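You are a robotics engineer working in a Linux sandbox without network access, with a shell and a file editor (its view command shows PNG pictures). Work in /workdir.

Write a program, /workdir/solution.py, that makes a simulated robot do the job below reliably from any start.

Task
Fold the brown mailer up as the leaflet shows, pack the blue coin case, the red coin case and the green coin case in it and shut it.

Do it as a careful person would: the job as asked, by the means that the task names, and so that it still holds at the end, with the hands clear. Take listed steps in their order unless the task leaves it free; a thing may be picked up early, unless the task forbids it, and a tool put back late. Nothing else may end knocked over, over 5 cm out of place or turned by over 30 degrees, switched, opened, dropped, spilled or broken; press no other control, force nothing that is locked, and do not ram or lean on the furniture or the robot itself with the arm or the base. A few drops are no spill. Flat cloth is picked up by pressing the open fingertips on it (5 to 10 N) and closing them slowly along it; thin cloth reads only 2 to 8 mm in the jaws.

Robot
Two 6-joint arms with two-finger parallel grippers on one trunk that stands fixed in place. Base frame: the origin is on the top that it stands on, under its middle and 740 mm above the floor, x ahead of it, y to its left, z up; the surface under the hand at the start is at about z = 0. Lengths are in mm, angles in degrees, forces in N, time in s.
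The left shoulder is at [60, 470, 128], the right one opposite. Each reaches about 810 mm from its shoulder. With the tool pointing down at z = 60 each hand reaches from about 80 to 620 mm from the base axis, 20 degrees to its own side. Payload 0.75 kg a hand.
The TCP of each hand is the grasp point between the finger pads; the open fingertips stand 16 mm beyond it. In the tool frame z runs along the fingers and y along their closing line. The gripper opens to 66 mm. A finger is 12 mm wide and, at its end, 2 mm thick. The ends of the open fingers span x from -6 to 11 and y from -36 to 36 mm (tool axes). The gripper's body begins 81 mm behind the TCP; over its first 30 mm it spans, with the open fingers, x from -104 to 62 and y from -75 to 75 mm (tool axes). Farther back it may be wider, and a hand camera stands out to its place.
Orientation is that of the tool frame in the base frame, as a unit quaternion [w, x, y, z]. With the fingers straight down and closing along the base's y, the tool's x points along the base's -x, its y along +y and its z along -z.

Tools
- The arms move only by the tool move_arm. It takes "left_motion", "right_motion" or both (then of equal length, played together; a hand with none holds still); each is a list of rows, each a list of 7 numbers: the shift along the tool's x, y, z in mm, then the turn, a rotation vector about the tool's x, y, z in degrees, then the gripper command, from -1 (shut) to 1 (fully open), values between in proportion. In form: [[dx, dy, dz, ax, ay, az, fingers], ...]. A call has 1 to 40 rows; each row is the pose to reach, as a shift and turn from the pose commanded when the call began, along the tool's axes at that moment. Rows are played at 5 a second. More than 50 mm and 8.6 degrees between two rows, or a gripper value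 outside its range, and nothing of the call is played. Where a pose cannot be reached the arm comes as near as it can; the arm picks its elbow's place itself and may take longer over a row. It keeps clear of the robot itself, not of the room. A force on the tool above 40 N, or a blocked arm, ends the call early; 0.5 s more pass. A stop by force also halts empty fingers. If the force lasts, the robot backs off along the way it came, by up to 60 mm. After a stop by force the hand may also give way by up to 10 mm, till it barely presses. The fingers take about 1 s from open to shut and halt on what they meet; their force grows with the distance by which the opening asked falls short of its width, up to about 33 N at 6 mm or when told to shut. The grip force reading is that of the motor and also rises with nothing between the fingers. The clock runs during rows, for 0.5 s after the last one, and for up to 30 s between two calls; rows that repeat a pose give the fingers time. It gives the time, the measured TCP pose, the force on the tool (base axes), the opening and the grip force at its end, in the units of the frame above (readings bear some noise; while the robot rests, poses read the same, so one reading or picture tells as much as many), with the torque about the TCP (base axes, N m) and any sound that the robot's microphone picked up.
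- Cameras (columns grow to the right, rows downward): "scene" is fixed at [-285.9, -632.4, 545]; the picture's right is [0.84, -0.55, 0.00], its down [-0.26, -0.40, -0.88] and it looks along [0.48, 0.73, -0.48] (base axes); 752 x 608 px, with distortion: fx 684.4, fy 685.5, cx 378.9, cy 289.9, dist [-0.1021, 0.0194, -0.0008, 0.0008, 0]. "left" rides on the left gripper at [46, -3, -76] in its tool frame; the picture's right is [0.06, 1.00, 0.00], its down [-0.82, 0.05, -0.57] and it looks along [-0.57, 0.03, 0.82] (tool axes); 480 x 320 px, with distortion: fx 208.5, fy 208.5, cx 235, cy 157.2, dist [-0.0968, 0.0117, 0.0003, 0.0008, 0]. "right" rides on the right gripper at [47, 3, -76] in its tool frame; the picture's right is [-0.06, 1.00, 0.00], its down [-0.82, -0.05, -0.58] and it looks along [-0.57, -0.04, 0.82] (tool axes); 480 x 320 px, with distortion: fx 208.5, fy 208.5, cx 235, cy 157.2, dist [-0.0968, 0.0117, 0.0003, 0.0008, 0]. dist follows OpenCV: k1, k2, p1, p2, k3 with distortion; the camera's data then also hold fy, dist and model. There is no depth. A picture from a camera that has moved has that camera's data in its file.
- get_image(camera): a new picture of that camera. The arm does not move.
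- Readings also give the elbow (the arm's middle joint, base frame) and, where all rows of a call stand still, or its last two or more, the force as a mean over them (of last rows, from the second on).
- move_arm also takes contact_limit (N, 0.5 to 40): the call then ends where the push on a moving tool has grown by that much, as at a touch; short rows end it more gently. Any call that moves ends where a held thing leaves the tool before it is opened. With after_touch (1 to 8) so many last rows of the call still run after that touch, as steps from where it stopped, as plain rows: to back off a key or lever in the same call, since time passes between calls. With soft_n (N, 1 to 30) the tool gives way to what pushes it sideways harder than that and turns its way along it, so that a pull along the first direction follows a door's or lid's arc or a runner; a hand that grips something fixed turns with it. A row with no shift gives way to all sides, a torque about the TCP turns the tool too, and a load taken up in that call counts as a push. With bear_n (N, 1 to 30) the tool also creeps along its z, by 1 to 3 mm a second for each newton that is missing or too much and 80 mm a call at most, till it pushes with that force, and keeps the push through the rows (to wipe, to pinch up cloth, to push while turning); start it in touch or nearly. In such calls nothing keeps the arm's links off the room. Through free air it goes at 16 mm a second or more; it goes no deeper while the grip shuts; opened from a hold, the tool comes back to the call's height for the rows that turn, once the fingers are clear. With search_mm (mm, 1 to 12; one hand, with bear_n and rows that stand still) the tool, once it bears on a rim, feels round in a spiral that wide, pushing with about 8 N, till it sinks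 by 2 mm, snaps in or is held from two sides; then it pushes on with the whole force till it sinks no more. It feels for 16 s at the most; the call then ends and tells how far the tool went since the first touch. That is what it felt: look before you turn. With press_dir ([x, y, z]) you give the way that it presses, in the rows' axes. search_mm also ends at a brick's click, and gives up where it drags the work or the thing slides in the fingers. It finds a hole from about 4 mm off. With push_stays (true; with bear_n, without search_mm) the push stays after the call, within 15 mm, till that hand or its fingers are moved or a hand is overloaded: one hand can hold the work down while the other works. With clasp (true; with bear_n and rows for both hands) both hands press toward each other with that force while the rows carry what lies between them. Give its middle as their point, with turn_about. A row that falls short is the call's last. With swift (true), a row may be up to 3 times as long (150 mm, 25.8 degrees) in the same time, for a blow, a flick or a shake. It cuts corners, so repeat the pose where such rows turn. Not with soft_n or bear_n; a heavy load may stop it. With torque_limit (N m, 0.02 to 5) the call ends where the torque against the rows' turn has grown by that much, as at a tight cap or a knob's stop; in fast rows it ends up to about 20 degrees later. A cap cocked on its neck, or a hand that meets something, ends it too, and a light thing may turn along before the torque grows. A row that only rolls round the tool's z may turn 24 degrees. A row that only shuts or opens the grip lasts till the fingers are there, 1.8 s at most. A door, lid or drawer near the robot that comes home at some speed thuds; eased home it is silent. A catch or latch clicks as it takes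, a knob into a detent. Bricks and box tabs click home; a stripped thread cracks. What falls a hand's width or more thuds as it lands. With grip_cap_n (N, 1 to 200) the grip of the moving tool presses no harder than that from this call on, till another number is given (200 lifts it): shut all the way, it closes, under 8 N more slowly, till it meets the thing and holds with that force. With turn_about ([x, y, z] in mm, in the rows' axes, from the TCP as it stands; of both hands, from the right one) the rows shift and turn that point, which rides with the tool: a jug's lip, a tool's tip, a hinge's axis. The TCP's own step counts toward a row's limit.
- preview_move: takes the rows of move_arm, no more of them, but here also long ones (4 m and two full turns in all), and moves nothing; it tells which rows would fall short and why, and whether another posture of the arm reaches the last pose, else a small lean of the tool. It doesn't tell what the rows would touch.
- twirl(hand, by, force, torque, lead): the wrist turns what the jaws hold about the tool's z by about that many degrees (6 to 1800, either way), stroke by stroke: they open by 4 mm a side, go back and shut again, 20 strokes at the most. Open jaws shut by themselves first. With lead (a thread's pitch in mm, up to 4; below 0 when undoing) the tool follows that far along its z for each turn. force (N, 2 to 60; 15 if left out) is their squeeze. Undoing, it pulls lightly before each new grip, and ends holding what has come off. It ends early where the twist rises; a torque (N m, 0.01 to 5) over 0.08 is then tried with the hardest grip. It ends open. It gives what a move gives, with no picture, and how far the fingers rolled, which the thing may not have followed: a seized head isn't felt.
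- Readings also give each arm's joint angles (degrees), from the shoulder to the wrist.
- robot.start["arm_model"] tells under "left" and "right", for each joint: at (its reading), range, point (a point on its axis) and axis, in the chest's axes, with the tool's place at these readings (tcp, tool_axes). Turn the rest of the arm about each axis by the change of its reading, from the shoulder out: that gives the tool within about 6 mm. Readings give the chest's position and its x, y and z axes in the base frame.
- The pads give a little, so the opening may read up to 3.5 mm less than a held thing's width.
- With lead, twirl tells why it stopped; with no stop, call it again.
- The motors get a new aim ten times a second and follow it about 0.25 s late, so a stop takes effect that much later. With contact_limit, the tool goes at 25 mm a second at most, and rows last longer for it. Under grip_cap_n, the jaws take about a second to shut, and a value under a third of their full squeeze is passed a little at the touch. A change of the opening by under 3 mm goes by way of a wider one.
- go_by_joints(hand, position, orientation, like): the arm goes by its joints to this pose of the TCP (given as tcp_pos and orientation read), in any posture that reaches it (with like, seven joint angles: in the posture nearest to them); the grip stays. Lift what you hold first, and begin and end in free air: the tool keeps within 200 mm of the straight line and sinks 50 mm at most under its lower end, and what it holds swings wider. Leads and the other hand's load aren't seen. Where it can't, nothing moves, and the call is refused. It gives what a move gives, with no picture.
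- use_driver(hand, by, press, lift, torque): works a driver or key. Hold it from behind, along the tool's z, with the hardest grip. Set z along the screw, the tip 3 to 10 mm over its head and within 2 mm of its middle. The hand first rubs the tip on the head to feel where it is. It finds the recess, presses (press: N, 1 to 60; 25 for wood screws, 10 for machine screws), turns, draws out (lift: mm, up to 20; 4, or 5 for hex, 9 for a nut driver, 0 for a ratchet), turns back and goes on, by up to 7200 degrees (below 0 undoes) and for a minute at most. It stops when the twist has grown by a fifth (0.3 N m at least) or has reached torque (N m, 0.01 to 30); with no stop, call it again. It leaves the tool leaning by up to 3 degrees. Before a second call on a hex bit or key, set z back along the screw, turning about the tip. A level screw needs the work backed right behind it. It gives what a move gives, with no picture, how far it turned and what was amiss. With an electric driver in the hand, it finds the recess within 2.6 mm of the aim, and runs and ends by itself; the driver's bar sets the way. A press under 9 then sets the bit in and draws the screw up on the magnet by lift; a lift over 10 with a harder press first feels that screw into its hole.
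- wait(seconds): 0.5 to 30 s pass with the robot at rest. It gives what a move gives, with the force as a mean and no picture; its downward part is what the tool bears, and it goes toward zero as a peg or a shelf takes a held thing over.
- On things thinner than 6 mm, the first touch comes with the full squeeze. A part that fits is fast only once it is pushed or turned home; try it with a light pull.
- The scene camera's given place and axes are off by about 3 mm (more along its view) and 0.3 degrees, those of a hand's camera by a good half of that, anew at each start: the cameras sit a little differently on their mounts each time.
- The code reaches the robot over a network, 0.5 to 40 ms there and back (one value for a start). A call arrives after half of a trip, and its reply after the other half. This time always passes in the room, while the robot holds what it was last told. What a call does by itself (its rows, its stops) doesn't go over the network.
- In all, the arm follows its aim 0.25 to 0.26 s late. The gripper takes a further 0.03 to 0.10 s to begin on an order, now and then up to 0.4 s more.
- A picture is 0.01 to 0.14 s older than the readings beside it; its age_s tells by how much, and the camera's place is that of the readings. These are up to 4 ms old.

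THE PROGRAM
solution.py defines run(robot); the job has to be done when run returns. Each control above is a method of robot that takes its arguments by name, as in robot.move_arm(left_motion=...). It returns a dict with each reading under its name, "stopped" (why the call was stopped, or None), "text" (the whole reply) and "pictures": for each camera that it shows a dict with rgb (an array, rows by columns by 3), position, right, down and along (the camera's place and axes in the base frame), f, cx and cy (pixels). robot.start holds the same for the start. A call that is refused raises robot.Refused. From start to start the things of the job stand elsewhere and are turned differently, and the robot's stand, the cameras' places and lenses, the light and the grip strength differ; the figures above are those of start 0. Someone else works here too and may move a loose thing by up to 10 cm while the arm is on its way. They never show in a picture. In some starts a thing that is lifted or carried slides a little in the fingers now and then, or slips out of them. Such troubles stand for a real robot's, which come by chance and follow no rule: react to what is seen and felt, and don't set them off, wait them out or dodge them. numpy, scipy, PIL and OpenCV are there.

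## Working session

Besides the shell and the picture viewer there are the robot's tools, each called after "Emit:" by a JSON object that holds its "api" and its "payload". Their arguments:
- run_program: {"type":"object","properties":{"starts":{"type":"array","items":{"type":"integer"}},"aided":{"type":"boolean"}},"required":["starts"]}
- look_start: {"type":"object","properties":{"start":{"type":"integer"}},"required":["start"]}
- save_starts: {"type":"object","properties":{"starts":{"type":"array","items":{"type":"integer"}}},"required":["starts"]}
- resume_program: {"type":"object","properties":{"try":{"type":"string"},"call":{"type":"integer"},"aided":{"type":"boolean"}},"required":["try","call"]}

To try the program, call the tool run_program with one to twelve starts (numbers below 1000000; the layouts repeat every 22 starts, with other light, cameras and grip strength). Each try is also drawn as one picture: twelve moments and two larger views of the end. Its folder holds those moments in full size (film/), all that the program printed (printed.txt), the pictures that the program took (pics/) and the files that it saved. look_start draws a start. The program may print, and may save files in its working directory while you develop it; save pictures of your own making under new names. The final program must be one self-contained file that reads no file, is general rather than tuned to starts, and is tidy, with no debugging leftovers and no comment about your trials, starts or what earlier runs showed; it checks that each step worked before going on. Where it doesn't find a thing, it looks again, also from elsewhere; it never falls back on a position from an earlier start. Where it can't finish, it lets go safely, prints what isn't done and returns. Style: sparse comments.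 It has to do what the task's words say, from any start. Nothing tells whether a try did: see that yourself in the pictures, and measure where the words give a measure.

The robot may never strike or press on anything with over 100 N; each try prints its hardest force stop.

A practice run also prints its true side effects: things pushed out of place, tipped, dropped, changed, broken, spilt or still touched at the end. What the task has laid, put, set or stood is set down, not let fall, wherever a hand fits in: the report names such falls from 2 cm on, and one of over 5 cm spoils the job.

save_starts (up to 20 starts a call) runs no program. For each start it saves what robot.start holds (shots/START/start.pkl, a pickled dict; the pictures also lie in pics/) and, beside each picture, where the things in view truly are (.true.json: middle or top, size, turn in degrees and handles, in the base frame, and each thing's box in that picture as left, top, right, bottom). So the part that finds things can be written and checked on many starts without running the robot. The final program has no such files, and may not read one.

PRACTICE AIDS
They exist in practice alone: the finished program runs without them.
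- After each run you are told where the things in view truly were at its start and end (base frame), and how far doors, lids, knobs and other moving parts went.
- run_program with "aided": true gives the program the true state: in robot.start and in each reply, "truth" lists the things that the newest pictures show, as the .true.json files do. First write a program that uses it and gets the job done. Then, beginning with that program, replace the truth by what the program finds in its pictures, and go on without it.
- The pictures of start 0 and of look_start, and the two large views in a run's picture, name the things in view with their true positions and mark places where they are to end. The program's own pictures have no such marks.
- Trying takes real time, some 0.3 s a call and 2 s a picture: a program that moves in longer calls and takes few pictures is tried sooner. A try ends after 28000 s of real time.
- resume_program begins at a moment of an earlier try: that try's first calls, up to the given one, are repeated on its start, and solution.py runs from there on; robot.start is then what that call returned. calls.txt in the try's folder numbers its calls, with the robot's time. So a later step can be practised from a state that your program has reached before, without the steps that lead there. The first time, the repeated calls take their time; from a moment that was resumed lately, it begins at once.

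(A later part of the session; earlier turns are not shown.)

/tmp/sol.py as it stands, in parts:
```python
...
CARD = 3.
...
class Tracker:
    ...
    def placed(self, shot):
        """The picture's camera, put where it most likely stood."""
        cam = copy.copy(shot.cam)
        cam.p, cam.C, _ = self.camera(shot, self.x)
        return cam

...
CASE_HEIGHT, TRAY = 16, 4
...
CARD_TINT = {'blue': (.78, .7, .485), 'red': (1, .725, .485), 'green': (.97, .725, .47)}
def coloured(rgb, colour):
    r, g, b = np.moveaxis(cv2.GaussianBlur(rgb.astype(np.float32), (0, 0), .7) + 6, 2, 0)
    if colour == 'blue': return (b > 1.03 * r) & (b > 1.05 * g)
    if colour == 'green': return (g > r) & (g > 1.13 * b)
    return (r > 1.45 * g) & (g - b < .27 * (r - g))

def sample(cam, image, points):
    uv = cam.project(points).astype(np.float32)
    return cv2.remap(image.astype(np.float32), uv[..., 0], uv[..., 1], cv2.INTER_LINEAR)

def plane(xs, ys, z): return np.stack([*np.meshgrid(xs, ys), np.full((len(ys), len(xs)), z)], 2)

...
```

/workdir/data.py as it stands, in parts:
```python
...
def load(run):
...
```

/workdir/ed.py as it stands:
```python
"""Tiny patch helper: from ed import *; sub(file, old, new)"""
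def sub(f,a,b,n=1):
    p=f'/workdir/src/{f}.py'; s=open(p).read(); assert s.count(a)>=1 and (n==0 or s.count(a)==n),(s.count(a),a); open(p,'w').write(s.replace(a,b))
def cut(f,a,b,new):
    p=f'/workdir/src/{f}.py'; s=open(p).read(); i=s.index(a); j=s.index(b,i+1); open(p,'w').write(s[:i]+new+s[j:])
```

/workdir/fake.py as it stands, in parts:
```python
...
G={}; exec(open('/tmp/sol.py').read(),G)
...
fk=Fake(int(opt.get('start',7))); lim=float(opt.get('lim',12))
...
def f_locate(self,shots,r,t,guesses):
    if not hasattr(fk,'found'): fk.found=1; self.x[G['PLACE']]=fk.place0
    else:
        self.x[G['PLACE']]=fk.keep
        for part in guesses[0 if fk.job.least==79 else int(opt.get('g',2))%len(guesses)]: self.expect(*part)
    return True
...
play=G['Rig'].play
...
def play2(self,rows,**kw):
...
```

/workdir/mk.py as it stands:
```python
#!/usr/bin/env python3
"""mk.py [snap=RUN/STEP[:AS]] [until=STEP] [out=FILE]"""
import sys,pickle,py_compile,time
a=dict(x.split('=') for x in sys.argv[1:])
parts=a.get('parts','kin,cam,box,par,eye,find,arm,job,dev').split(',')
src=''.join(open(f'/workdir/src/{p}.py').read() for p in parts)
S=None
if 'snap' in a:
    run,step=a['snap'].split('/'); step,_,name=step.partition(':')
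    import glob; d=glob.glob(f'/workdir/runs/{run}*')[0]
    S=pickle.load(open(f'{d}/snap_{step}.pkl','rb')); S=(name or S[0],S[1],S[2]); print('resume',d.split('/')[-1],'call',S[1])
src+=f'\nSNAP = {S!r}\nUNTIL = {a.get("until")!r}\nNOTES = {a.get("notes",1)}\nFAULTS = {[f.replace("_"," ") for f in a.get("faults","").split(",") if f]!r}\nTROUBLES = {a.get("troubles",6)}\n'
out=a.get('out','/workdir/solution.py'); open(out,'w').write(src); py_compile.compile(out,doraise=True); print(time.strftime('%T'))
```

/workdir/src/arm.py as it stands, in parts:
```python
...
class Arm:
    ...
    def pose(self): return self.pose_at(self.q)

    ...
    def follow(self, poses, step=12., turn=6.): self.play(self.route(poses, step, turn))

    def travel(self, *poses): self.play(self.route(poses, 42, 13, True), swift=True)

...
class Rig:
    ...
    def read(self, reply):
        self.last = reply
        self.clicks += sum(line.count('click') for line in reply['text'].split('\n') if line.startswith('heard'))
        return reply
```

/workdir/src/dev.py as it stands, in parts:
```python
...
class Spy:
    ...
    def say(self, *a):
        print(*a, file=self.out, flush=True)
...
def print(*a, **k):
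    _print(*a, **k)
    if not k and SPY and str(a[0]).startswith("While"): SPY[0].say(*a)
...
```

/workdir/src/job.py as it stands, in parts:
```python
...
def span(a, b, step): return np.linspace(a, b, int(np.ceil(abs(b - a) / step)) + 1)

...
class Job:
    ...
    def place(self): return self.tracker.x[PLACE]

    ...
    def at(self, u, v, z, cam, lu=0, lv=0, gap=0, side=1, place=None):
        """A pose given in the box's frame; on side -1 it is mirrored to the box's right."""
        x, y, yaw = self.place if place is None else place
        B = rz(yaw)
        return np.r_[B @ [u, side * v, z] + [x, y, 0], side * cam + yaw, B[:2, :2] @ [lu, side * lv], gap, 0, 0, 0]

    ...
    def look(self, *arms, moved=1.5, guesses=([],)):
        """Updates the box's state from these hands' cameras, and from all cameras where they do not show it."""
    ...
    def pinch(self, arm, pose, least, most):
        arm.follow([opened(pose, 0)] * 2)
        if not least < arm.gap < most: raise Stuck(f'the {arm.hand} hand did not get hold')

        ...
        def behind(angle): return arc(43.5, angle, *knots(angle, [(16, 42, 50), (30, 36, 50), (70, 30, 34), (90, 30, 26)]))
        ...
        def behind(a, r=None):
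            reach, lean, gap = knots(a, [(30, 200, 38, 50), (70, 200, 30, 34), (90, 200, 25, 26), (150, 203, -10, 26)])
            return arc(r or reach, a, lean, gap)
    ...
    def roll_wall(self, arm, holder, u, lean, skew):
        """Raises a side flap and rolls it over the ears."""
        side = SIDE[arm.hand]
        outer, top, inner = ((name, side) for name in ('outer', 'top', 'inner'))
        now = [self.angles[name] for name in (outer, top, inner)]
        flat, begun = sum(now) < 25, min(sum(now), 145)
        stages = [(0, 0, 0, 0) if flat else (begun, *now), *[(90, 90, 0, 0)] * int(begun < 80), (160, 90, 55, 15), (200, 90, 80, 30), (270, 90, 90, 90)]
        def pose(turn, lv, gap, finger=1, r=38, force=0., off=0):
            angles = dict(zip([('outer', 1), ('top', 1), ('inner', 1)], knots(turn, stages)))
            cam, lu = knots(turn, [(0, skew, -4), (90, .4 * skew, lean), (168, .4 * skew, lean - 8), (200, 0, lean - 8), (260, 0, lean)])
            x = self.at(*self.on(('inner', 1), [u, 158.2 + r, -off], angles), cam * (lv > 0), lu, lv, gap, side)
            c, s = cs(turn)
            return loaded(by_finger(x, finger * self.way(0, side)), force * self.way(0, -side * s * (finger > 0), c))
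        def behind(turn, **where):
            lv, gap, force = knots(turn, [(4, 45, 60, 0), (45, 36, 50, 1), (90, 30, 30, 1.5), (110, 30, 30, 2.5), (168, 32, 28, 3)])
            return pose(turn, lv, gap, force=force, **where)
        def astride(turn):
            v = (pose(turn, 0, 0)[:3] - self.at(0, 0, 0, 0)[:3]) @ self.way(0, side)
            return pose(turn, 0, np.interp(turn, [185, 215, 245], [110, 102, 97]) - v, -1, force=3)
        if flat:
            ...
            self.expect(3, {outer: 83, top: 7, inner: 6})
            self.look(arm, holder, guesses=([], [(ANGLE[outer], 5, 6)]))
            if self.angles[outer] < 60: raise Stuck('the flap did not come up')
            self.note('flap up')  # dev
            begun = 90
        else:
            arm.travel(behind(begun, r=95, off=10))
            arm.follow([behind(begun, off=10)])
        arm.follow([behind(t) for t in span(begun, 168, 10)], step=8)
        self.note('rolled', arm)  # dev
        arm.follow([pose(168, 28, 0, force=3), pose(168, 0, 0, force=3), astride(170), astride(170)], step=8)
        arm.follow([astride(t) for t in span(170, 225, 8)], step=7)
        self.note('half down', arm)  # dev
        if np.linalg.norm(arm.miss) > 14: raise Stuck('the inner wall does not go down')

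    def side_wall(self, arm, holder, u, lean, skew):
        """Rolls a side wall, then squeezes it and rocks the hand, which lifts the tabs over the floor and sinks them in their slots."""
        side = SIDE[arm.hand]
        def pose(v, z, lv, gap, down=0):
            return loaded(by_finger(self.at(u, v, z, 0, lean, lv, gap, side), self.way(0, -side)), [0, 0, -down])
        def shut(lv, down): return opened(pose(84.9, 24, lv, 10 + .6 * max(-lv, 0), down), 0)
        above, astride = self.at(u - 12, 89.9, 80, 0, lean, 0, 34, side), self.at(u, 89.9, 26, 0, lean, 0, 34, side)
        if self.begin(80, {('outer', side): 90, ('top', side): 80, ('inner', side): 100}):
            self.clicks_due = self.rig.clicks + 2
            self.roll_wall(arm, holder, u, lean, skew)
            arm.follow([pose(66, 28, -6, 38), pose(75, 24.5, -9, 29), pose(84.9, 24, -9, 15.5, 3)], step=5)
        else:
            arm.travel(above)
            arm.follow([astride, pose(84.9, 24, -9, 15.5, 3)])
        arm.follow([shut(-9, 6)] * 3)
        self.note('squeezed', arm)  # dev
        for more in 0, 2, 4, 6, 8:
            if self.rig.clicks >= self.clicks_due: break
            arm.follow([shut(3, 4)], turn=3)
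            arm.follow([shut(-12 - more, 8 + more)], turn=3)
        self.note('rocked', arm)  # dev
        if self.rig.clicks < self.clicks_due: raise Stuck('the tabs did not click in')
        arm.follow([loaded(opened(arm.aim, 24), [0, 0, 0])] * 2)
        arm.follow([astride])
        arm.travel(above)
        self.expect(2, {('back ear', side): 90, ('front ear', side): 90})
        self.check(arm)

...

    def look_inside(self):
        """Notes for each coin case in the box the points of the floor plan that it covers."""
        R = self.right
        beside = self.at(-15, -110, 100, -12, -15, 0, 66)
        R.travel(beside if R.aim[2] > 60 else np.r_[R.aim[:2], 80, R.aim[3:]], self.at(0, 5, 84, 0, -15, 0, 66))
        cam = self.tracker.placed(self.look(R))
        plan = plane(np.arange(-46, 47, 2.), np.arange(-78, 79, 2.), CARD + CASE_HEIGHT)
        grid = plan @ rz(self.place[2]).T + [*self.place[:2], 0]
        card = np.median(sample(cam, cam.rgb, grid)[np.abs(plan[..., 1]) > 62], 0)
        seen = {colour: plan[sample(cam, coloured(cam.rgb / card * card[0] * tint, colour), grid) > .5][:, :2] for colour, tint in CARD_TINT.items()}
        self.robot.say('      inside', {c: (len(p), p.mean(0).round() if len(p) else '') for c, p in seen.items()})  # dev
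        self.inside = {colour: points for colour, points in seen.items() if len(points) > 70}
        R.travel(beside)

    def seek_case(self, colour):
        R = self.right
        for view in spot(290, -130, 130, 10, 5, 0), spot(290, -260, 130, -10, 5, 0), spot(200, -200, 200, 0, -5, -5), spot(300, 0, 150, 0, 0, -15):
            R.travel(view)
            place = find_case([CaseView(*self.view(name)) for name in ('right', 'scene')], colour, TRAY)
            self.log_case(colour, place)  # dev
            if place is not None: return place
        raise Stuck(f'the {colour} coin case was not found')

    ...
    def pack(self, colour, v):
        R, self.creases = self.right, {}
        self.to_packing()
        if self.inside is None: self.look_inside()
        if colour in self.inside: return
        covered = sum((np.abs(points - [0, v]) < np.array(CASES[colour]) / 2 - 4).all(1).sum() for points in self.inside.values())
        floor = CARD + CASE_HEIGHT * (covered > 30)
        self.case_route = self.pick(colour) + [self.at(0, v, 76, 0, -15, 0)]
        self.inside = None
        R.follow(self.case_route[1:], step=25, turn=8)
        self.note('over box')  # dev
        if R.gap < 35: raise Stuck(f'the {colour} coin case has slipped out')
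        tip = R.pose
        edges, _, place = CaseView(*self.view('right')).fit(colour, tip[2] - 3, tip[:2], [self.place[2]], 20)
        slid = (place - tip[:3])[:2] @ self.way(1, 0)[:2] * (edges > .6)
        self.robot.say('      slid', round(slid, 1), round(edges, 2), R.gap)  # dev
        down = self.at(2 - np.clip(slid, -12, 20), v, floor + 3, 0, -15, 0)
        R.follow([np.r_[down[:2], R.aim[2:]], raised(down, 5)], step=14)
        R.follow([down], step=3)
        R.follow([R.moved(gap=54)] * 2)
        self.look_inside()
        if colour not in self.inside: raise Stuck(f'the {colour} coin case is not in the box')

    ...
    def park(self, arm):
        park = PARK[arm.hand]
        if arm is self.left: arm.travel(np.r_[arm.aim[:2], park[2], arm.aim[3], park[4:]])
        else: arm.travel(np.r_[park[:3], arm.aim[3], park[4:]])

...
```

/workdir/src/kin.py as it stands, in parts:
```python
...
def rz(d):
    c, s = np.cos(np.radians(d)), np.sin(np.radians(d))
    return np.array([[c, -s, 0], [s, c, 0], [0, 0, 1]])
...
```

```bash
cd /workdir && python3 - <<'EOF'
from ed import *
J='job'
cut(J,"    def look_inside(self):","    def seek_case",'''    def look_inside(self, sought):
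        """Notes for each coin case in the box the points of the floor plan that it covers."""
        R, inside = self.right, {}
        plan = plane(np.arange(-46, 47, 2.), np.arange(-78, 79, 2.), CARD + CASE_HEIGHT)
        beside = self.at(-15, -110, 100, -12, -15, 0, 66)
        via = [beside if R.aim[2] > 60 else np.r_[R.aim[:2], 80, R.aim[3:]]]
        for v in 5, -30:
            R.travel(*via, self.at(0, v, 84, 0, -15, 0, 66))
            cam, via = self.tracker.placed(self.look(R)), []
            grid = plan @ rz(self.place[2]).T + [*self.place[:2], 0]
            card = np.median(sample(cam, cam.rgb, grid)[np.abs(plan[..., 1]) > 62], 0)
            for colour, tint in CARD_TINT.items():
                points = plan[sample(cam, coloured(cam.rgb / card * card[0] * tint, colour), grid) > .5][:, :2]
                if len(points) > 50: inside[colour] = points
            self.robot.say('      inside', {c: len(p) for c, p in inside.items()})  # dev
            if sought in inside: break
        self.inside = inside
        R.travel(beside)

''')
sub(J,"self.look_inside()","self.look_inside(colour)",2)
EOF
sed -n 52,120p fake.py
```

```text
J.find_box=f_fb
G['Tracker'].locate=f_locate; G['table_edge']=lambda *a:-64.5
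class C: rgb=None
G['Tracker'].placed=lambda *a:C
G['coloured']=lambda rgb,c:c
def f_sample(cam,c,pts):
    fs=[f.function for f in inspect.stack()]
    if 'look_inside' in fs:
        fr=next(f.frame for f in inspect.stack() if f.function=='pack').f_locals
        if 'down' in fr: fk.__dict__.setdefault('packed',set()).add(fr['colour'])
        pl=next(f.frame for f in inspect.stack() if f.function=='look_inside').f_locals['plan']
        return (c in getattr(fk,'packed',()))*(np.abs(pl[...,1]-{'blue':27,'red':-27,'green':0}[c])<22)*1.
    if 'push_cloth_back' in fs:
        fk.pushes=getattr(fk,'pushes',0)+1
        return (pts[...,0]>[320,330,400][min(fk.pushes-1,2)])*(np.abs(pts[...,1]-[280,60,0][min(fk.pushes-1,2)])<20)*1.
    return (pts[...,0]>372)*1.
G['sample']=f_sample
class FV:
    def __init__(s,*a): pass
    def fit(s,colour,floor,at,*a): return (.9,.5,fk.cases[colour]) if floor<9 else (.8,.3,np.r_[at,0])
G['CaseView']=FV; G['find_case']=lambda v,colour,f:fk.cases[colour]
init=G['Job'].__init__
def init2(self,robot): init(self,robot); fk.job=self
G['Job'].__init__=init2
play=G['Rig'].play
import inspect
def play2(self,rows,**kw):
    job=fk.job; n=max(map(len,rows.values())); worst={}; F=des3.fold(job.angles)
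    for i in range(n if not any(f.function in ('carry',) for f in inspect.stack()) else 0):
        hands={a.hand:fk.local(job,(rows[a][min(i,len(rows[a])-1)] if a in rows else a.aim)) for a in (job.left,job.right)}
        for k,v in clear(job.angles,hands,job.place[:2],job.place[2],F=F).items():
            if k[0] in 'LR' and not any(a.hand[0].upper()==k[0] for a in rows): continue
            if '/' in k and k[0] in 'LR' and not kw.get('swift') and k.split('/')[1][0] in 'f': continue
            if v<worst.get(k,(lim,))[0]: worst[k]=(v,i)
    if worst:
        fr=[f for f in inspect.stack()[1:] if 'self' in f.frame.f_locals and f.frame.f_locals['self'] is job]
        print(f'  t={fk.t:.0f}','<'.join(f.function for f in fr),'swift' if kw.get('swift') else '',f'n={n}',' '.join(f'{k}={v:.0f}@{i}' for k,(v,i) in sorted(worst.items(),key=lambda t:t[1])[:6]))
    return play(self,rows,**kw)
G['Rig'].play=play2
os.makedirs('/tmp/fk',exist_ok=True); os.chdir('/tmp/fk'); G['run'](fk); print(''.join(l for l in open('notes.txt') if l.startswith(('ERROR','GAVE','== end'))))
```

```bash
cd /workdir && python3 - <<'EOF'
s=open('fake.py').read()
s=s.replace("play=G['Rig'].play","play=G['Arm'].play")
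s=s.replace("def play2(self,rows,**kw):\n","def play2(self,rows0,**kw):\n    rows={self:rows0}\n")
s=s.replace("return play(self,rows,**kw)","return play(self,rows0,**kw)").replace("G['Rig'].play=play2","G['Arm'].play=play2")
s=s.replace("class C: rgb=None","class C: rgb=np.ones(3)")
s=s.replace("    fs=[f.function for f in inspect.stack()]\n","    fs=[f.function for f in inspect.stack()]\n    if not isinstance(c,str): return np.ones((*pts.shape[:2],3))\n")
s=s.replace("else:\n        self.x[G['PLACE']]=fk.keep","else:\n        self.x[G['PLACE']]=fk.keep-[30,0,0]*np.array(any(f.function=='free_of_cloth' for f in inspect.stack()))")
open('fake.py','w').write(s)
EOF
./mk.py && python3 fake.py start=3 lim=5 more=8 | cut -c1-200 | tail -60
```

```text
04:58:50
  t=91 front_wall<attempt  n=12 L:table=3@5
  t=157 press_back<attempt  n=16 L:tuck/motor=-23@9 L:tuck/rail=-15@10 L:lid/g1=-14@8 L:lid/g-1=-11@7 L:lid/rail=-10@11
  t=167 press_back<attempt  n=12 L:tuck/motor=-22@5 L:tuck/rail=-14@7 L:lid/g-1=-13@7 L:lid/g1=-13@6 L:lid/rail=-10@2 L:lid/cam=-6@5
  t=183 hold_front<right_back_ear<attempt swift n=4 L:basel=2@3
  t=184 hold_front<right_back_ear<attempt  n=4 L:basel=2@0
  t=185 pinch<hold_front<right_back_ear<attempt  n=4 L:basel=-4@3
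  t=191 ear<right_back_ear<attempt  n=21 R:wingR/rail=5@11
  t=216 ear<right_front_ear<attempt  n=16 R:wingR/rail=4@14
  t=223 ear<right_front_ear<attempt  n=6 R:wingR/rail=4@0
  t=235 roll_wall<side_wall<right_wall<attempt  n=8 R:innerR/g1=-14@7
  t=237 roll_wall<side_wall<right_wall<attempt  n=12 R:innerR/g1=-14@1
  t=242 side_wall<right_wall<attempt  n=4 R:innerR/g1=-10@3
  t=243 side_wall<right_wall<attempt  n=1 R:innerR/g1=-12@0
  t=244 side_wall<right_wall<attempt  n=4 R:innerR/g1=-14@0
  t=245 side_wall<right_wall<attempt  n=5 R:innerR/g1=-14@2
  t=247 side_wall<right_wall<attempt  n=5 R:innerR/g1=-14@1
  t=248 side_wall<right_wall<attempt  n=6 R:innerR/g1=-14@2
  t=250 side_wall<right_wall<attempt  n=6 R:innerR/g1=-14@2
  t=252 side_wall<right_wall<attempt  n=7 R:innerR/g1=-14@2
  t=253 side_wall<right_wall<attempt  n=7 R:innerR/g1=-14@3
  t=255 side_wall<right_wall<attempt  n=7 R:innerR/g1=-14@2
  t=257 side_wall<right_wall<attempt  n=7 R:innerR/g1=-14@3
  t=259 side_wall<right_wall<attempt  n=8 R:innerR/g1=-14@2
  t=261 side_wall<right_wall<attempt  n=2 R:innerR/g1=-12@1
  t=262 side_wall<right_wall<attempt  n=4 R:innerR/g1=-12@0 R:innerR/rail=-7@3
  t=263 side_wall<right_wall<attempt swift n=4 R:innerR/rail=1@0 R:topR/f1=5@0 R:outerR/f1=5@0 R:innerR/f1=5@1
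  t=309 roll_wall<side_wall<left_wall<attempt  n=8 L:innerL/g-1=-13@7 L:pole=3@7
  t=311 roll_wall<side_wall<left_wall<attempt  n=11 L:innerL/g-1=-14@0 L:pole=-5@3
  t=314 roll_wall<side_wall<left_wall<attempt  n=6 L:pole=-4@1
  t=315 side_wall<left_wall<attempt  n=4 L:innerL/g-1=-10@3
  t=317 side_wall<left_wall<attempt  n=1 L:innerL/g-1=-11@0
  t=317 side_wall<left_wall<attempt  n=4 L:innerL/g-1=-14@0
  t=319 side_wall<left_wall<attempt  n=5 L:innerL/g-1=-14@2
  t=320 side_wall<left_wall<attempt  n=5 L:innerL/g-1=-14@1
  t=322 side_wall<left_wall<attempt  n=6 L:innerL/g-1=-14@2
  t=323 side_wall<left_wall<attempt  n=6 L:innerL/g-1=-14@2
  t=325 side_wall<left_wall<attempt  n=7 L:innerL/g-1=-14@2 hands/rail=3@6
  t=327 side_wall<left_wall<attempt  n=7 L:innerL/g-1=-14@3
  t=329 side_wall<left_wall<attempt  n=7 L:innerL/g-1=-14@2 hands/rail=1@6
  t=331 side_wall<left_wall<attempt  n=7 L:innerL/g-1=-14@3 hands/rail=4@0
  t=333 side_wall<left_wall<attempt  n=8 L:innerL/g-1=-14@2 hands/rail=-1@7
  t=335 side_wall<left_wall<attempt  n=2 L:innerL/g-1=-13@1 hands/rail=-1@0
  t=336 side_wall<left_wall<attempt  n=4 L:innerL/g-1=-13@0 L:innerL/rail=-6@3 hands/rail=4@0
  t=337 side_wall<left_wall<attempt swift n=4 L:innerL/rail=2@0 L:pole=3@3 L:topL/f-1=5@0 L:innerL/f-1=5@1 L:outerL/f-1=5@0
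  t=431 wing<left_wing<attempt swift n=8 L:wingL/f1=5@2
  t=489 lower_lid<shut_lid<attempt  n=20 L:tuck/g1=-12@16
  t=507 shut_lid<attempt swift n=4 L:lid/f1=-2@0
== end 292 514.6000000000001
```

```bash
cd /workdir && python3 - <<'EOF'
from ed import *
sub('job',"shut(-12 - more, 8 + more)","shut(-12 - min(more, 4), 8 + more)")
EOF
./mk.py snap=053_start24/right_wall until=left_back_ear
```

```text
resume 053_start24 call 139
04:59:13
```

Emit:
{"api": "resume_program", "payload": {"try": "053_start24", "call": 139, "aided": true}}

```text
start 24: the program ran to its end; ended at 228 s after 27 calls; force stops 0; side effects: sale mailer front is still touched; picture: runs/054_start24/film.png
truly, at the start (base frame, mm): brown mailer middle [107.0, 254.0, 2.0], turned -64.0 degrees; blue coin case middle [60.0, -152.0, 12.0], turned -82.0 degrees; brown mailer inside top [111.0, 256.0, 3.0], turned -64.0 degrees; red coin case middle [145.0, -145.0, 12.0], turned -90.0 degrees; green coin case middle [230.0, -137.0, 12.0], turned -79.0 degrees; brown mailer right inner wall middle [188.0, 86.0, 2.0], turned to 0.0 degrees (shut 90.0, open 0.0); brown mailer right wall top middle [175.0, 115.0, 2.0], turned to 0.0 degrees (shut 90.0, open 0.0); brown mailer right outer wall middle [160.0, 144.0, 2.0], turned to -0.0 degrees (shut 90.0, open 0.0); brown mailer right back ear middle [232.0, 187.0, 2.0], turned to 0.0 degrees (shut 90.0, open 0.0); grey goods tray middle [145.0, -145.0, 6.0], turned -85.0 degrees; brown tray middle [460.0, -130.0, 15.0], turned -90.0 degrees; brown mailer right lid wing middle [303.0, 234.0, 2.0], turned to 0.0 degrees (shut 90.0, open 0.0); brown mailer lid middle [258.0, 327.0, 2.0], turned to -0.0 degrees (shut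 90.0, open 0.0); brown mailer tuck flap middle [329.0, 362.0, 2.0], turned to -0.0 degrees (shut 90.0, open 0.0); red cloth middle [432.0, 230.0, 10.0], its own corners [[387.0, 423.0, 1.0], [374.0, 38.0, 1.0], [503.0, 37.0, 1.0], [478.0, 425.0, 2.0]], 41% lying open; brown mailer back wall middle [183.0, 291.0, 2.0], turned to -0.0 degrees (shut 90.0, open 0.0)
truly, at the end (base frame, mm): brown mailer middle [150.0, 176.0, 2.0], turned -41.0 degrees; blue coin case middle [60.0, -152.0, 12.0], turned -82.0 degrees; brown mailer inside top [153.0, 179.0, 3.0], turned -41.0 degrees; red coin case middle [145.0, -145.0, 12.0], turned -90.0 degrees; green coin case middle [230.0, -137.0, 12.0], turned -79.0 degrees; brown mailer right wall top middle [218.0, 116.0, 60.0], turned to 78.6 degrees (shut 90.0, open 0.0); brown mailer left front ear middle [26.0, 209.0, 29.0], turned to -0.7 degrees (shut 90.0, open 0.0); brown mailer front wall middle [112.0, 133.0, 30.0], turned to 87.5 degrees (shut 90.0, open 0.0); brown mailer right inner wall middle [215.0, 119.0, 32.0], turned to 100.6 degrees (shut 90.0, open 0.0); brown mailer right outer wall middle [220.0, 114.0, 31.0], turned to 89.6 degrees (shut 90.0, open 0.0); brown mailer left outer wall middle [58.0, 257.0, 2.0], turned to 0.8 degrees (shut 90.0, open 0.0); brown mailer right lid wing middle [266.0, 152.0, 114.0], turned to -0.0 degrees (shut 90.0, open 0.0); brown mailer left wall top middle [34.0, 278.0, 2.0], turned to 1.2 degrees (shut 90.0, open 0.0); brown mailer lid middle [189.0, 220.0, 113.0], turned to 8.6 degrees (shut 90.0, open 0.0); brown mailer back wall middle [189.0, 220.0, 31.0], turned to 84.1 degrees (shut 90.0, open 0.0); brown mailer left back ear middle [106.0, 299.0, 29.0], turned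 to -11.6 degrees (shut 90.0, open 0.0)
truly, parts that move: brown mailer right inner wall turns from 90 (shut) to 0 (open) degrees: 0 at the start, 0 to 118.9 on the way, 100.6 at the end; brown mailer right wall top turns from 90 (shut) to 0 (open) degrees: 0 at the start, 0 to 89.9 on the way, 78.6 at the end; brown mailer right outer wall turns from 90 (shut) to 0 (open) degrees: -0 at the start, -1.7 to 90.5 on the way, 89.6 at the end; brown mailer right back ear turns from 90 (shut) to 0 (open) degrees: 0 at the start, -27.8 to 149.2 on the way, 89.5 at the end; brown mailer right lid wing turns from 90 (shut) to 0 (open) degrees: 0 at the start, 0 to 0.2 on the way, -0 at the end; brown mailer lid turns from 90 (shut) to 0 (open) degrees: -0 at the start, -0.1 to 22.6 on the way, 8.6 at the end; brown mailer tuck flap turns from 90 (shut) to 0 (open) degrees: -0 at the start, -0 to 2.9 on the way, 1.2 at the end; brown mailer back wall turns from 90 (shut) to 0 (open) degrees: -0 at the start, -0 to 148 on the way, 84.1 at the end
```

```bash
cd /workdir && cut -c1-230 runs/054_start24/notes.txt; cat > wl.py <<'EOF'
import pickle,sys,glob,numpy as np
np.set_printoptions(precision=1,suppress=True,linewidth=200)
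run,side=sys.argv[1],sys.argv[2]
log=pickle.load(open(glob.glob('/workdir/runs/'+run)[0]+'/log.pkl','rb'))
last=None
for i,(n,kw,r) in enumerate(log):
    d={t['name']:t.get('now') for t in r.get('truth') or []}
    k=tuple(d.get(f'brown mailer {side} {p}') for p in ('wall top','inner wall','outer wall'))
    if None not in k and k[1]>60 and (last is None or max(abs(a-b) for a,b in zip(k,last))>.8 or 'click' in r['text']): print(i,k,r.get(side+'_finger_gap'),r.get(side+'_tcp_pos'),r.get(side+'_ft_force'),'CLICK'*('click' in r['text'])); last=k
EOF
python3 wl.py 054_start24 right
```

```text
== right_wall 139 199.1 0
[141] roll_wall<side_wall<right_wall [145 169 48] d[-3 -4.9 0.1] back=84 front=88 Lbe=-12 Rbe=85 q=133/0.60 
[146] roll_wall<side_wall<right_wall [145 172 49] d[-3.9 -6.2 1.4] Rfe=95!88 Rinner=6 Router=10 Rtop=6 q=140/0.53 
[149] roll_wall<side_wall<right_wall [145 173 49] d[-4.8 -5.1 0.3] lid=9 Rbe=89!86 Rfe=95!88 Router=86 tuck=1!4 q=191/0.65  34 17
[149] flap up [145 173 49] | l miss[1.6 0.2 0.5] F[5 5 8] g1.6 | r miss[-1.4 0.2 1.2] F[-11 -5 -1] g30.1
[151] rolled [145 173 49] d[-4.8 -4.1 0.3] Rbe=91 Rinner=12 Router=90 Rtop=62 | l miss[1.3 0 0.5] F[4 5 7] g1.6 | r miss[-0 -2.2 2.9] F[5 1 -1] g28.0
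[154] half down [145 173 49] d[-4.8 -4.1 0.3] Rbe=89 Rinner=40 Router=88 Rtop=90 | l miss[0.9 -0.3 0.5] F[4 4 6] g1.6 | r miss[-0.4 0.6 2.4] F[-10 -4 2] g41.8
[157] squeezed [145 173 49] d[-4.8 -4.1 0.3] Rinner=112 Router=90 Rtop=68 | l miss[0.8 -0.7 0.5] F[3 3 5] g1.6 | r miss[0.7 0.1 8.5] F[11 5 6] g9.5
   # 161 heard: click, click
[162] rocked [145 173 49] d[-4.8 -3.1 0.3] Rinner=101 Rtop=80 | l miss[0.6 -1 0.7] F[2 1 4] g1.6 | r miss[0.8 0.3 6 ] F[-9 -8 8] g11.8
[166] check<side_wall<right_wall [145 172 49] d[-5.2 -3.7 0.3] q=108/0.68  21 9 3
== left_back_ear 166 228.1 62
16 (83.0, 81.3, 90.5) 18.2 [200.0, 103.1, 54.8] [1.9, 17.5, 4.7] 
17 (68.3, 111.7, 90.4) 9.5 [203.2, 100.9, 55.3] [3.0, 11.4, 6.2] 
19 (60.7, 118.9, 90.4) 8.3 [205.5, 100.6, 57.5] [2.8, 10.5, 6.9] 
20 (77.7, 102.6, 90.4) 11.1 [203.4, 101.6, 53.6] [-1.2, -15.6, 8.5] 
21 (61.1, 118.5, 90.4) 8.0 [206.0, 100.6, 56.9] [2.1, 10.3, 6.0] 
22 (79.7, 100.7, 90.4) 11.8 [203.1, 100.6, 52.8] [0.2, -11.9, 7.6] CLICK
24 (78.6, 100.6, 89.6) 23.7 [202.3, 101.4, 46.5] [-1.6, -14.7, -0.9] 
```

```bash
cd /workdir && python3 - <<'EOF'
from ed import *
sub('job',"shut(-12 - min(more, 4), 8 + more)","shut(-12 - min(more, 6 - 2 * side), 8 + more)")
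sub('job',"for more in 0, 2, 4, 6, 8:","for more in 2, 4, 6, 8:")
sub('job',"""            arm.follow([astride, pose(84.9, 24, -9, 15.5, 3)])
""","""            arm.follow([pose(84.9, 32, 0, 20)])
            self.pinch(arm, pose(84.9, 32, 0, 10), 5, 13)
""")
EOF
./mk.py snap=053_start24/right_wall until=blue_coin_case faults=squeezed,half_down,back_ear_held,front_ear_held,squeezed,half_down troubles=12
```

```text
resume 053_start24 call 139
05:06:09
```

Emit:
{"api": "resume_program", "payload": {"try": "053_start24", "call": 139, "aided": true}}

```text
start 24: the program ran to its end; ended at 371 s after 122 calls; force stops 0; side effects: none; picture: runs/055_start24/film.png
truly, at the start (base frame, mm): brown mailer middle [107.0, 254.0, 2.0], turned -64.0 degrees; blue coin case middle [60.0, -152.0, 12.0], turned -82.0 degrees; brown mailer inside top [111.0, 256.0, 3.0], turned -64.0 degrees; red coin case middle [145.0, -145.0, 12.0], turned -90.0 degrees; green coin case middle [230.0, -137.0, 12.0], turned -79.0 degrees; brown mailer right inner wall middle [188.0, 86.0, 2.0], turned to 0.0 degrees (shut 90.0, open 0.0); brown mailer right wall top middle [175.0, 115.0, 2.0], turned to 0.0 degrees (shut 90.0, open 0.0); brown mailer right outer wall middle [160.0, 144.0, 2.0], turned to -0.0 degrees (shut 90.0, open 0.0); brown mailer right back ear middle [232.0, 187.0, 2.0], turned to 0.0 degrees (shut 90.0, open 0.0); grey goods tray middle [145.0, -145.0, 6.0], turned -85.0 degrees; brown tray middle [460.0, -130.0, 15.0], turned -90.0 degrees; brown mailer right lid wing middle [303.0, 234.0, 2.0], turned to 0.0 degrees (shut 90.0, open 0.0); brown mailer lid middle [258.0, 327.0, 2.0], turned to -0.0 degrees (shut 90.0, open 0.0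); brown mailer tuck flap middle [329.0, 362.0, 2.0], turned to -0.0 degrees (shut 90.0, open 0.0); red cloth middle [432.0, 230.0, 10.0], its own corners [[387.0, 423.0, 1.0], [374.0, 38.0, 1.0], [503.0, 37.0, 1.0], [478.0, 425.0, 2.0]], 41% lying open; brown mailer back wall middle [183.0, 291.0, 2.0], turned to -0.0 degrees (shut 90.0, open 0.0)
truly, at the end (base frame, mm): brown mailer middle [151.0, 175.0, 2.0], turned -42.0 degrees; blue coin case middle [60.0, -152.0, 12.0], turned -82.0 degrees; brown mailer inside top [154.0, 178.0, 3.0], turned -42.0 degrees; red coin case middle [145.0, -145.0, 12.0], turned -90.0 degrees; green coin case middle [230.0, -137.0, 12.0], turned -79.0 degrees; brown mailer left lid wing middle [116.0, 291.0, 114.0], turned to -0.0 degrees (shut 90.0, open 0.0); brown mailer tuck flap middle [192.0, 221.0, 192.0], turned to 1.2 degrees (shut 90.0, open 0.0); grey goods tray middle [145.0, -145.0, 6.0], turned -85.0 degrees; brown mailer right inner wall middle [253.0, 84.0, 72.0], turned to 15.0 degrees (shut 90.0, open 0.0); brown mailer lid middle [193.0, 222.0, 113.0], turned to 8.4 degrees (shut 90.0, open 0.0); brown mailer right wall top middle [255.0, 82.0, 41.0], turned to 42.9 degrees (shut 90.0, open 0.0); brown mailer right front ear middle [194.0, 88.0, 33.0], turned to 88.6 degrees (shut 90.0, open 0.0); brown mailer left front ear middle [26.0, 207.0, 29.0], turned to -0.6 degrees (shut 90.0, open 0.0); brown mailer left back ear middle [109.0, 299.0, 28.0], turned to -11.6 degrees (shut 90.0, open 0.0); brown mailer right outer wall middle [238.0, 98.0, 20.0], turned to 38.0 degrees (shut 90.0, open 0.0); brown mailer left wall top middle [36.0, 279.0, 2.0], turned to 1.1 degrees (shut 90.0, open 0.0)
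truly, parts that move: brown mailer right inner wall turns from 90 (shut) to 0 (open) degrees: 0 at the start, 0 to 39.4 on the way, 15 at the end; brown mailer right wall top turns from 90 (shut) to 0 (open) degrees: 0 at the start, 0 to 92 on the way, 42.9 at the end; brown mailer right outer wall turns from 90 (shut) to 0 (open) degrees: -0 at the start, -0 to 90.6 on the way, 38 at the end; brown mailer right back ear turns from 90 (shut) to 0 (open) degrees: 0 at the start, 0 to 100.5 on the way, 84.9 at the end; brown mailer right lid wing turns from 90 (shut) to 0 (open) degrees: 0 at the start, 0 to 0 on the way, -0 at the end; brown mailer lid turns from 90 (shut) to 0 (open) degrees: -0 at the start, -0 to 8.6 on the way, 8.4 at the end; brown mailer tuck flap turns from 90 (shut) to 0 (open) degrees: -0 at the start, -0 to 1.2 on the way, 1.2 at the end; brown mailer back wall turns from 90 (shut) to 0 (open) degrees: -0 at the start, -0 to 84.1 on the way, 82.4 at the end
Letting go: injected at half down.
Letting go: injected at half down.
Letting go: the inner wall does not go down.
While withdrawing, the right arm cannot reach [ 240. -110.  150.   51.    0.  -15.].
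Letting go: injected at squeezed.
GAVE UP right_wall
```

```bash
cd /workdir && cut -c1-250 runs/055_start24/notes.txt
```

```text
== right_wall 139 199.1 0
[141] roll_wall<side_wall<right_wall [145 169 48] d[-2.9 -5 0.2] back=84 front=88 Lbe=-12 Rbe=85 q=133/0.61 
[146] roll_wall<side_wall<right_wall [145 173 49] d[-3.8 -6.3 1.2] Rfe=95!87 Rinner=5 Router=11 Rtop=6 q=139/0.54 
[149] roll_wall<side_wall<right_wall [145 174 49] d[-5 -4.4 0.3] lid=9 Rbe=89!86 Rfe=95!87 Router=86 q=192/0.63  32 17
[149] flap up [145 174 49] | l miss[1.7 0.6 0.5] F[6 6 9] g2.0 | r miss[-1.3 0.3 1.3] F[-9 -4 -1] g30.0
[151] rolled [145 174 49] d[-5 -4.4 0.3] Rbe=91 Rinner=12 Router=91 Rtop=62 | l miss[1.4 0.4 0.5] F[4 4 8] g2.0 | r miss[-0.6 -1.7 3.1] F[8 2 1] g27.5
[154] half down [145 174 49] d[-5 -3.4 0.3] Rbe=89 Rfe=92 Rinner=39 Router=88 Rtop=91 | l miss[1 0 0.7] F[4 4 7] g2.0 | r miss[-0.4 0.3 2.2] F[-11 -6 1] g41.9
TROUBLE Stuck('injected at half down') right_wall:1264 side_wall:1242 roll_wall:1230 dev_note:1599
[157] trouble [145 174 49] d[-5 -3.4 0.3] | l miss[1 0 0.7] F[4 4 7] g2.0 | r miss[-0.4 0.3 2.2] F[-11 -6 1] g41.9
[167] find_box [147 173 49] d[-2.8 -3.9 0.3] front=80!85 Rfe=92!88 Rinner=18!45 Router=49!43 Rtop=47!31 tuck=1!4 q=199/0.63  23 11 25 9 -18 30 13 26 30 -10 26 10 9 24 24
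[172] hold_front<hold_for_right_side<right_wall [146 173 50] d[-4.1 -4.4 0.6] Rbe=85 Rfe=92!89 Rinner=18!45 Router=49!43 Rtop=47!31 tuck=1!4 q=113/0.71 
[178] hold_for_right_side<right_wall [145 174 50] d[-3.6 -5.1 0.6] front=88 Rfe=92!89 Rinner=18!44 Router=49!43 Rtop=47!31 q=64/0.62 
[182] rolled [145 174 50] d[-3.6 -5.1 0.6] Rbe=88 Rinner=25 Router=80 Rtop=70 | l miss[1.1 0.5 0.8] F[-7 -3 3] g2.0 | r miss[-1.6 -1 -3 ] F[3 1 3] g28.9
[185] half down [145 174 50] d[-3.6 -8.1 -0.4] Rbe=94 Rinner=19 Router=58 Rtop=91 | l miss[1.7 0.7 0.7] F[-4 -2 4] g2.1 | r miss[4.8 -1.7 23.6] F[-15 -7 16] g42.5
TROUBLE Stuck('injected at half down') right_wall:1264 side_wall:1242 roll_wall:1230 dev_note:1599
[188] trouble [145 174 50] d[-3.6 -8.1 -0.4] | l miss[1.7 0.7 0.7] F[-4 -2 4] g2.1 | r miss[4.8 -1.7 23.6] F[-15 -7 16] g42.5
[198] find_box [148 178 51] d[-1.5 -4.5 1 ] back=84!81 front=80 lid=8!11 Rbe=82!86 Rfe=92!89 Rinner=18!38 Router=49 Rtop=49!29 tuck=1!5 q=200/0.66  28 11 -8 22 -8 30 33 11 -11 27 32 28 10 10 -13
[203] hold_front<hold_for_right_side<right_wall [145 178 51] d[-3.6 -4.1 1.1] Rbe=82!86 Rfe=92!89 Rinner=18!38 Rtop=49!29 tuck=1!5 q=113/0.73 
[209] hold_for_right_side<right_wall [146 179 51] d[-4 -4.4 1.2] front=88 lid=8!11 Rbe=82!86 Rfe=92!89 Rinner=18!38 Router=49!54 Rtop=49!25 q=89/0.69 
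[213] rolled [146 179 51] d[-5 -5.4 1.2] Rbe=88 Rinner=24 Router=80 Rtop=72 | l miss[2.4 0.3 1.3] F[-7 -1 4] g2.0 | r miss[-1.8 0.2 -4.4] F[2 -1 4] g28.7
[216] half down [146 179 51] d[-5 -7.4 0.2] Rbe=100 Rinner=20 Router=58 Rtop=92 | l miss[2.9 0.3 1.3] F[-5 1 5] g2.1 | r miss[3.9 -1.6 23.5] F[-17 -8 15] g42.1
TROUBLE Stuck('the inner wall does not go down') right_wall:1264 side_wall:1242 roll_wall:1231
[219] trouble [146 179 51] d[-5 -7.4 0.2] | l miss[2.9 0.3 1.3] F[-5 1 5] g2.1 | r miss[3.9 -1.6 23.5] F[-17 -8 15] g42.1
While withdrawing, the right arm cannot reach [ 240. -110.  150.   51.    0.  -15.].
[228] find_box [149 182 52] d[-2.1 -3.7 1.2] back=84!80 front=80!84 lid=8!11 Rbe=85 Rinner=18!32 Router=49 Rtop=50!37 tuck=1!6 q=198/0.65  26 11 12 25 -12 33 23 23 10 24 28 11 25 22 -15
[233] hold_front<hold_for_right_side<right_wall [148 182 52] d[-3.1 -3.8 1.3] Rinner=18!32 Rtop=50!37 tuck=1!6 q=116/0.70 
[240] hold_for_right_side<right_wall [147 172 49] d[-2.7 -4.4 -0.1] front=88 Rinner=18!31 Rtop=50!38 q=80/0.65 
[244] rolled [147 172 49] d[-2.7 -4.4 -0.1] Rbe=87 Rinner=24 Router=78 Rtop=73 | l miss[-0.8 -0.8 1.5] F[-1 3 14] g1.9 | r miss[-0.9 0.4 -3.2] F[2 0 3] g28.1
[247] half down [147 172 49] d[-3.7 -4.4 -0.1] Rbe=85 Rinner=15 Router=38 Rtop=43 | l miss[-0.8 -1 1.5] F[-0 2 13] g1.9 | r miss[0.4 -1.9 -1.3] F[-11 -6 -1] g41.0
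[250] squeezed [147 172 49] d[-3.7 -3.4 0.9] Rfe=88 | l miss[-0.9 -1 1.4] F[-2 2 12] g1.9 | r miss[-0.6 -0.6 2.9] F[13 6 2] g3.4
TROUBLE Stuck('injected at squeezed') right_wall:1264 side_wall:1249 dev_note:1599
[253] trouble [147 172 49] d[-3.7 -3.4 0.9] | l miss[-0.9 -1 1.4] F[-2 2 12] g1.9 | r miss[-0.6 -0.6 2.9] F[13 6 2] g3.4
GAVE UP right_wall
```

```bash
cd /workdir && python3 - <<'EOF'
from ed import *
J='job'
sub(J,"""        stages = [(0, 0, 0, 0) if flat else (begun, *now), *[(90, 90, 0, 0)] * int(begun < 80), (160, 90, 55, 15), (200, 90, 80, 30), (270, 90, 90, 90)]
""","""        more = 20 * (now[1] + now[2] > 30)  # A flap that was rolled before curls sooner.
        stages = [(0, 0, 0, 0) if flat else (begun, *now), *[(90, 90, 0, 0)] * int(begun < 80), (160 + more, 90, 55 + more / 2, 15 + more / 2),
                  (200 + more / 2, 90, 80, 30 + more / 2), (270, 90, 90, 90)]
        over = 168 + more
""")
sub(J,"""        arm.follow([behind(t) for t in span(begun, 168, 10)], step=8)
""","""        arm.follow([behind(t) for t in span(begun, over, 10)], step=8)
""")
sub(J,"""        arm.follow([pose(168, 28, 0, force=3), pose(168, 0, 0, force=3), astride(170), astride(170)], step=8)
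        arm.follow([astride(t) for t in span(170, 225, 8)], step=7)
""","""        arm.follow([pose(over, 28, 0, force=3), pose(over, 0, 0, force=3), astride(over + 2), astride(over + 2)], step=8)
        self.note('astride', arm)  # dev
        arm.follow([astride(t) for t in span(over + 2, 225, 8)], step=7)
""")
sub(J,"np.interp(turn, [185, 215, 245], [110, 102, 97])","np.interp(turn, [185 + more / 2, 215, 245], [110 + more / 4, 102, 97])")
sub(J,"""        else: arm.travel(np.r_[park[:3], arm.aim[3], park[4:]])""","""        else: arm.travel(np.r_[park[:3], np.clip(arm.aim[3], -270, 35), park[4:]])""")
EOF
./mk.py snap=053_start24/right_wall until=blue_coin_case faults=squeezed,half_down,back_ear_held,front_ear_held troubles=12
```

```text
resume 053_start24 call 139
05:12:49
```

Emit:
{"api": "resume_program", "payload": {"try": "053_start24", "call": 139, "aided": true}}

```text
start 24: the program ran to its end; ended at 372 s after 124 calls; force stops 0; side effects: none; picture: runs/056_start24/film.png
truly, at the start (base frame, mm): brown mailer middle [107.0, 254.0, 2.0], turned -64.0 degrees; blue coin case middle [60.0, -152.0, 12.0], turned -82.0 degrees; brown mailer inside top [111.0, 256.0, 3.0], turned -64.0 degrees; red coin case middle [145.0, -145.0, 12.0], turned -90.0 degrees; green coin case middle [230.0, -137.0, 12.0], turned -79.0 degrees; brown mailer right inner wall middle [188.0, 86.0, 2.0], turned to 0.0 degrees (shut 90.0, open 0.0); brown mailer right wall top middle [175.0, 115.0, 2.0], turned to 0.0 degrees (shut 90.0, open 0.0); brown mailer right outer wall middle [160.0, 144.0, 2.0], turned to -0.0 degrees (shut 90.0, open 0.0); brown mailer right back ear middle [232.0, 187.0, 2.0], turned to 0.0 degrees (shut 90.0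, open 0.0); grey goods tray middle [145.0, -145.0, 6.0], turned -85.0 degrees; brown tray middle [460.0, -130.0, 15.0], turned -90.0 degrees; brown mailer right lid wing middle [303.0, 234.0, 2.0], turned to 0.0 degrees (shut 90.0, open 0.0); brown mailer lid middle [258.0, 327.0, 2.0], turned to -0.0 degrees (shut 90.0, open 0.0); brown mailer tuck flap middle [329.0, 362.0, 2.0], turned to -0.0 degrees (shut 90.0, open 0.0); red cloth middle [432.0, 230.0, 10.0], its own corners [[387.0, 423.0, 1.0], [374.0, 38.0, 1.0], [503.0, 37.0, 1.0], [478.0, 425.0, 2.0]], 41% lying open; brown mailer back wall middle [183.0, 291.0, 2.0], turned to -0.0 degrees (shut 90.0, open 0.0)
truly, at the end (base frame, mm): brown mailer middle [152.0, 178.0, 2.0], turned -41.0 degrees; blue coin case middle [60.0, -152.0, 12.0], turned -82.0 degrees; brown mailer inside top [155.0, 181.0, 3.0], turned -41.0 degrees; red coin case middle [145.0, -145.0, 12.0], turned -90.0 degrees; green coin case middle [230.0, -137.0, 12.0], turned -79.0 degrees; brown mailer left lid wing middle [114.0, 291.0, 114.0], turned to -0.0 degrees (shut 90.0, open 0.0); brown mailer tuck flap middle [189.0, 220.0, 192.0], turned to 1.2 degrees (shut 90.0, open 0.0); grey goods tray middle [145.0, -145.0, 6.0], turned -85.0 degrees; brown mailer lid middle [191.0, 223.0, 113.0], turned to 8.2 degrees (shut 90.0, open 0.0); brown mailer right inner wall middle [241.0, 100.0, 75.0], turned to 18.2 degrees (shut 90.0, open 0.0); brown mailer right wall top middle [252.0, 91.0, 47.0], turned to 53.9 degrees (shut 90.0, open 0.0); brown mailer left front ear middle [27.0, 208.0, 29.0], turned to -0.6 degrees (shut 90.0, open 0.0); brown mailer right front ear middle [195.0, 93.0, 33.0], turned to 92.6 degrees (shut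 90.0, open 0.0); brown mailer left back ear middle [108.0, 301.0, 29.0], turned to -11.6 degrees (shut 90.0, open 0.0); brown mailer right outer wall middle [238.0, 104.0, 23.0], turned to 46.4 degrees (shut 90.0, open 0.0); brown mailer left wall top middle [36.0, 280.0, 2.0], turned to 1.1 degrees (shut 90.0, open 0.0)
truly, parts that move: brown mailer right inner wall turns from 90 (shut) to 0 (open) degrees: 0 at the start, 0 to 39 on the way, 18.2 at the end; brown mailer right wall top turns from 90 (shut) to 0 (open) degrees: 0 at the start, 0 to 97.4 on the way, 53.9 at the end; brown mailer right outer wall turns from 90 (shut) to 0 (open) degrees: -0 at the start, -0 to 90.6 on the way, 46.4 at the end; brown mailer right back ear turns from 90 (shut) to 0 (open) degrees: 0 at the start, 0 to 96.9 on the way, 96.9 at the end; brown mailer right lid wing turns from 90 (shut) to 0 (open) degrees: 0 at the start, 0 to 0 on the way, -0 at the end; brown mailer lid turns from 90 (shut) to 0 (open) degrees: -0 at the start, -0 to 8.6 on the way, 8.2 at the end; brown mailer tuck flap turns from 90 (shut) to 0 (open) degrees: -0 at the start, -0 to 1.2 on the way, 1.2 at the end; brown mailer back wall turns from 90 (shut) to 0 (open) degrees: -0 at the start, -0 to 86.4 on the way, 84.1 at the end
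Letting go: injected at half down.
Letting go: the inner wall does not go down.
Letting go: the inner wall does not go down.
Letting go: the inner wall does not go down.
GAVE UP right_wall
```

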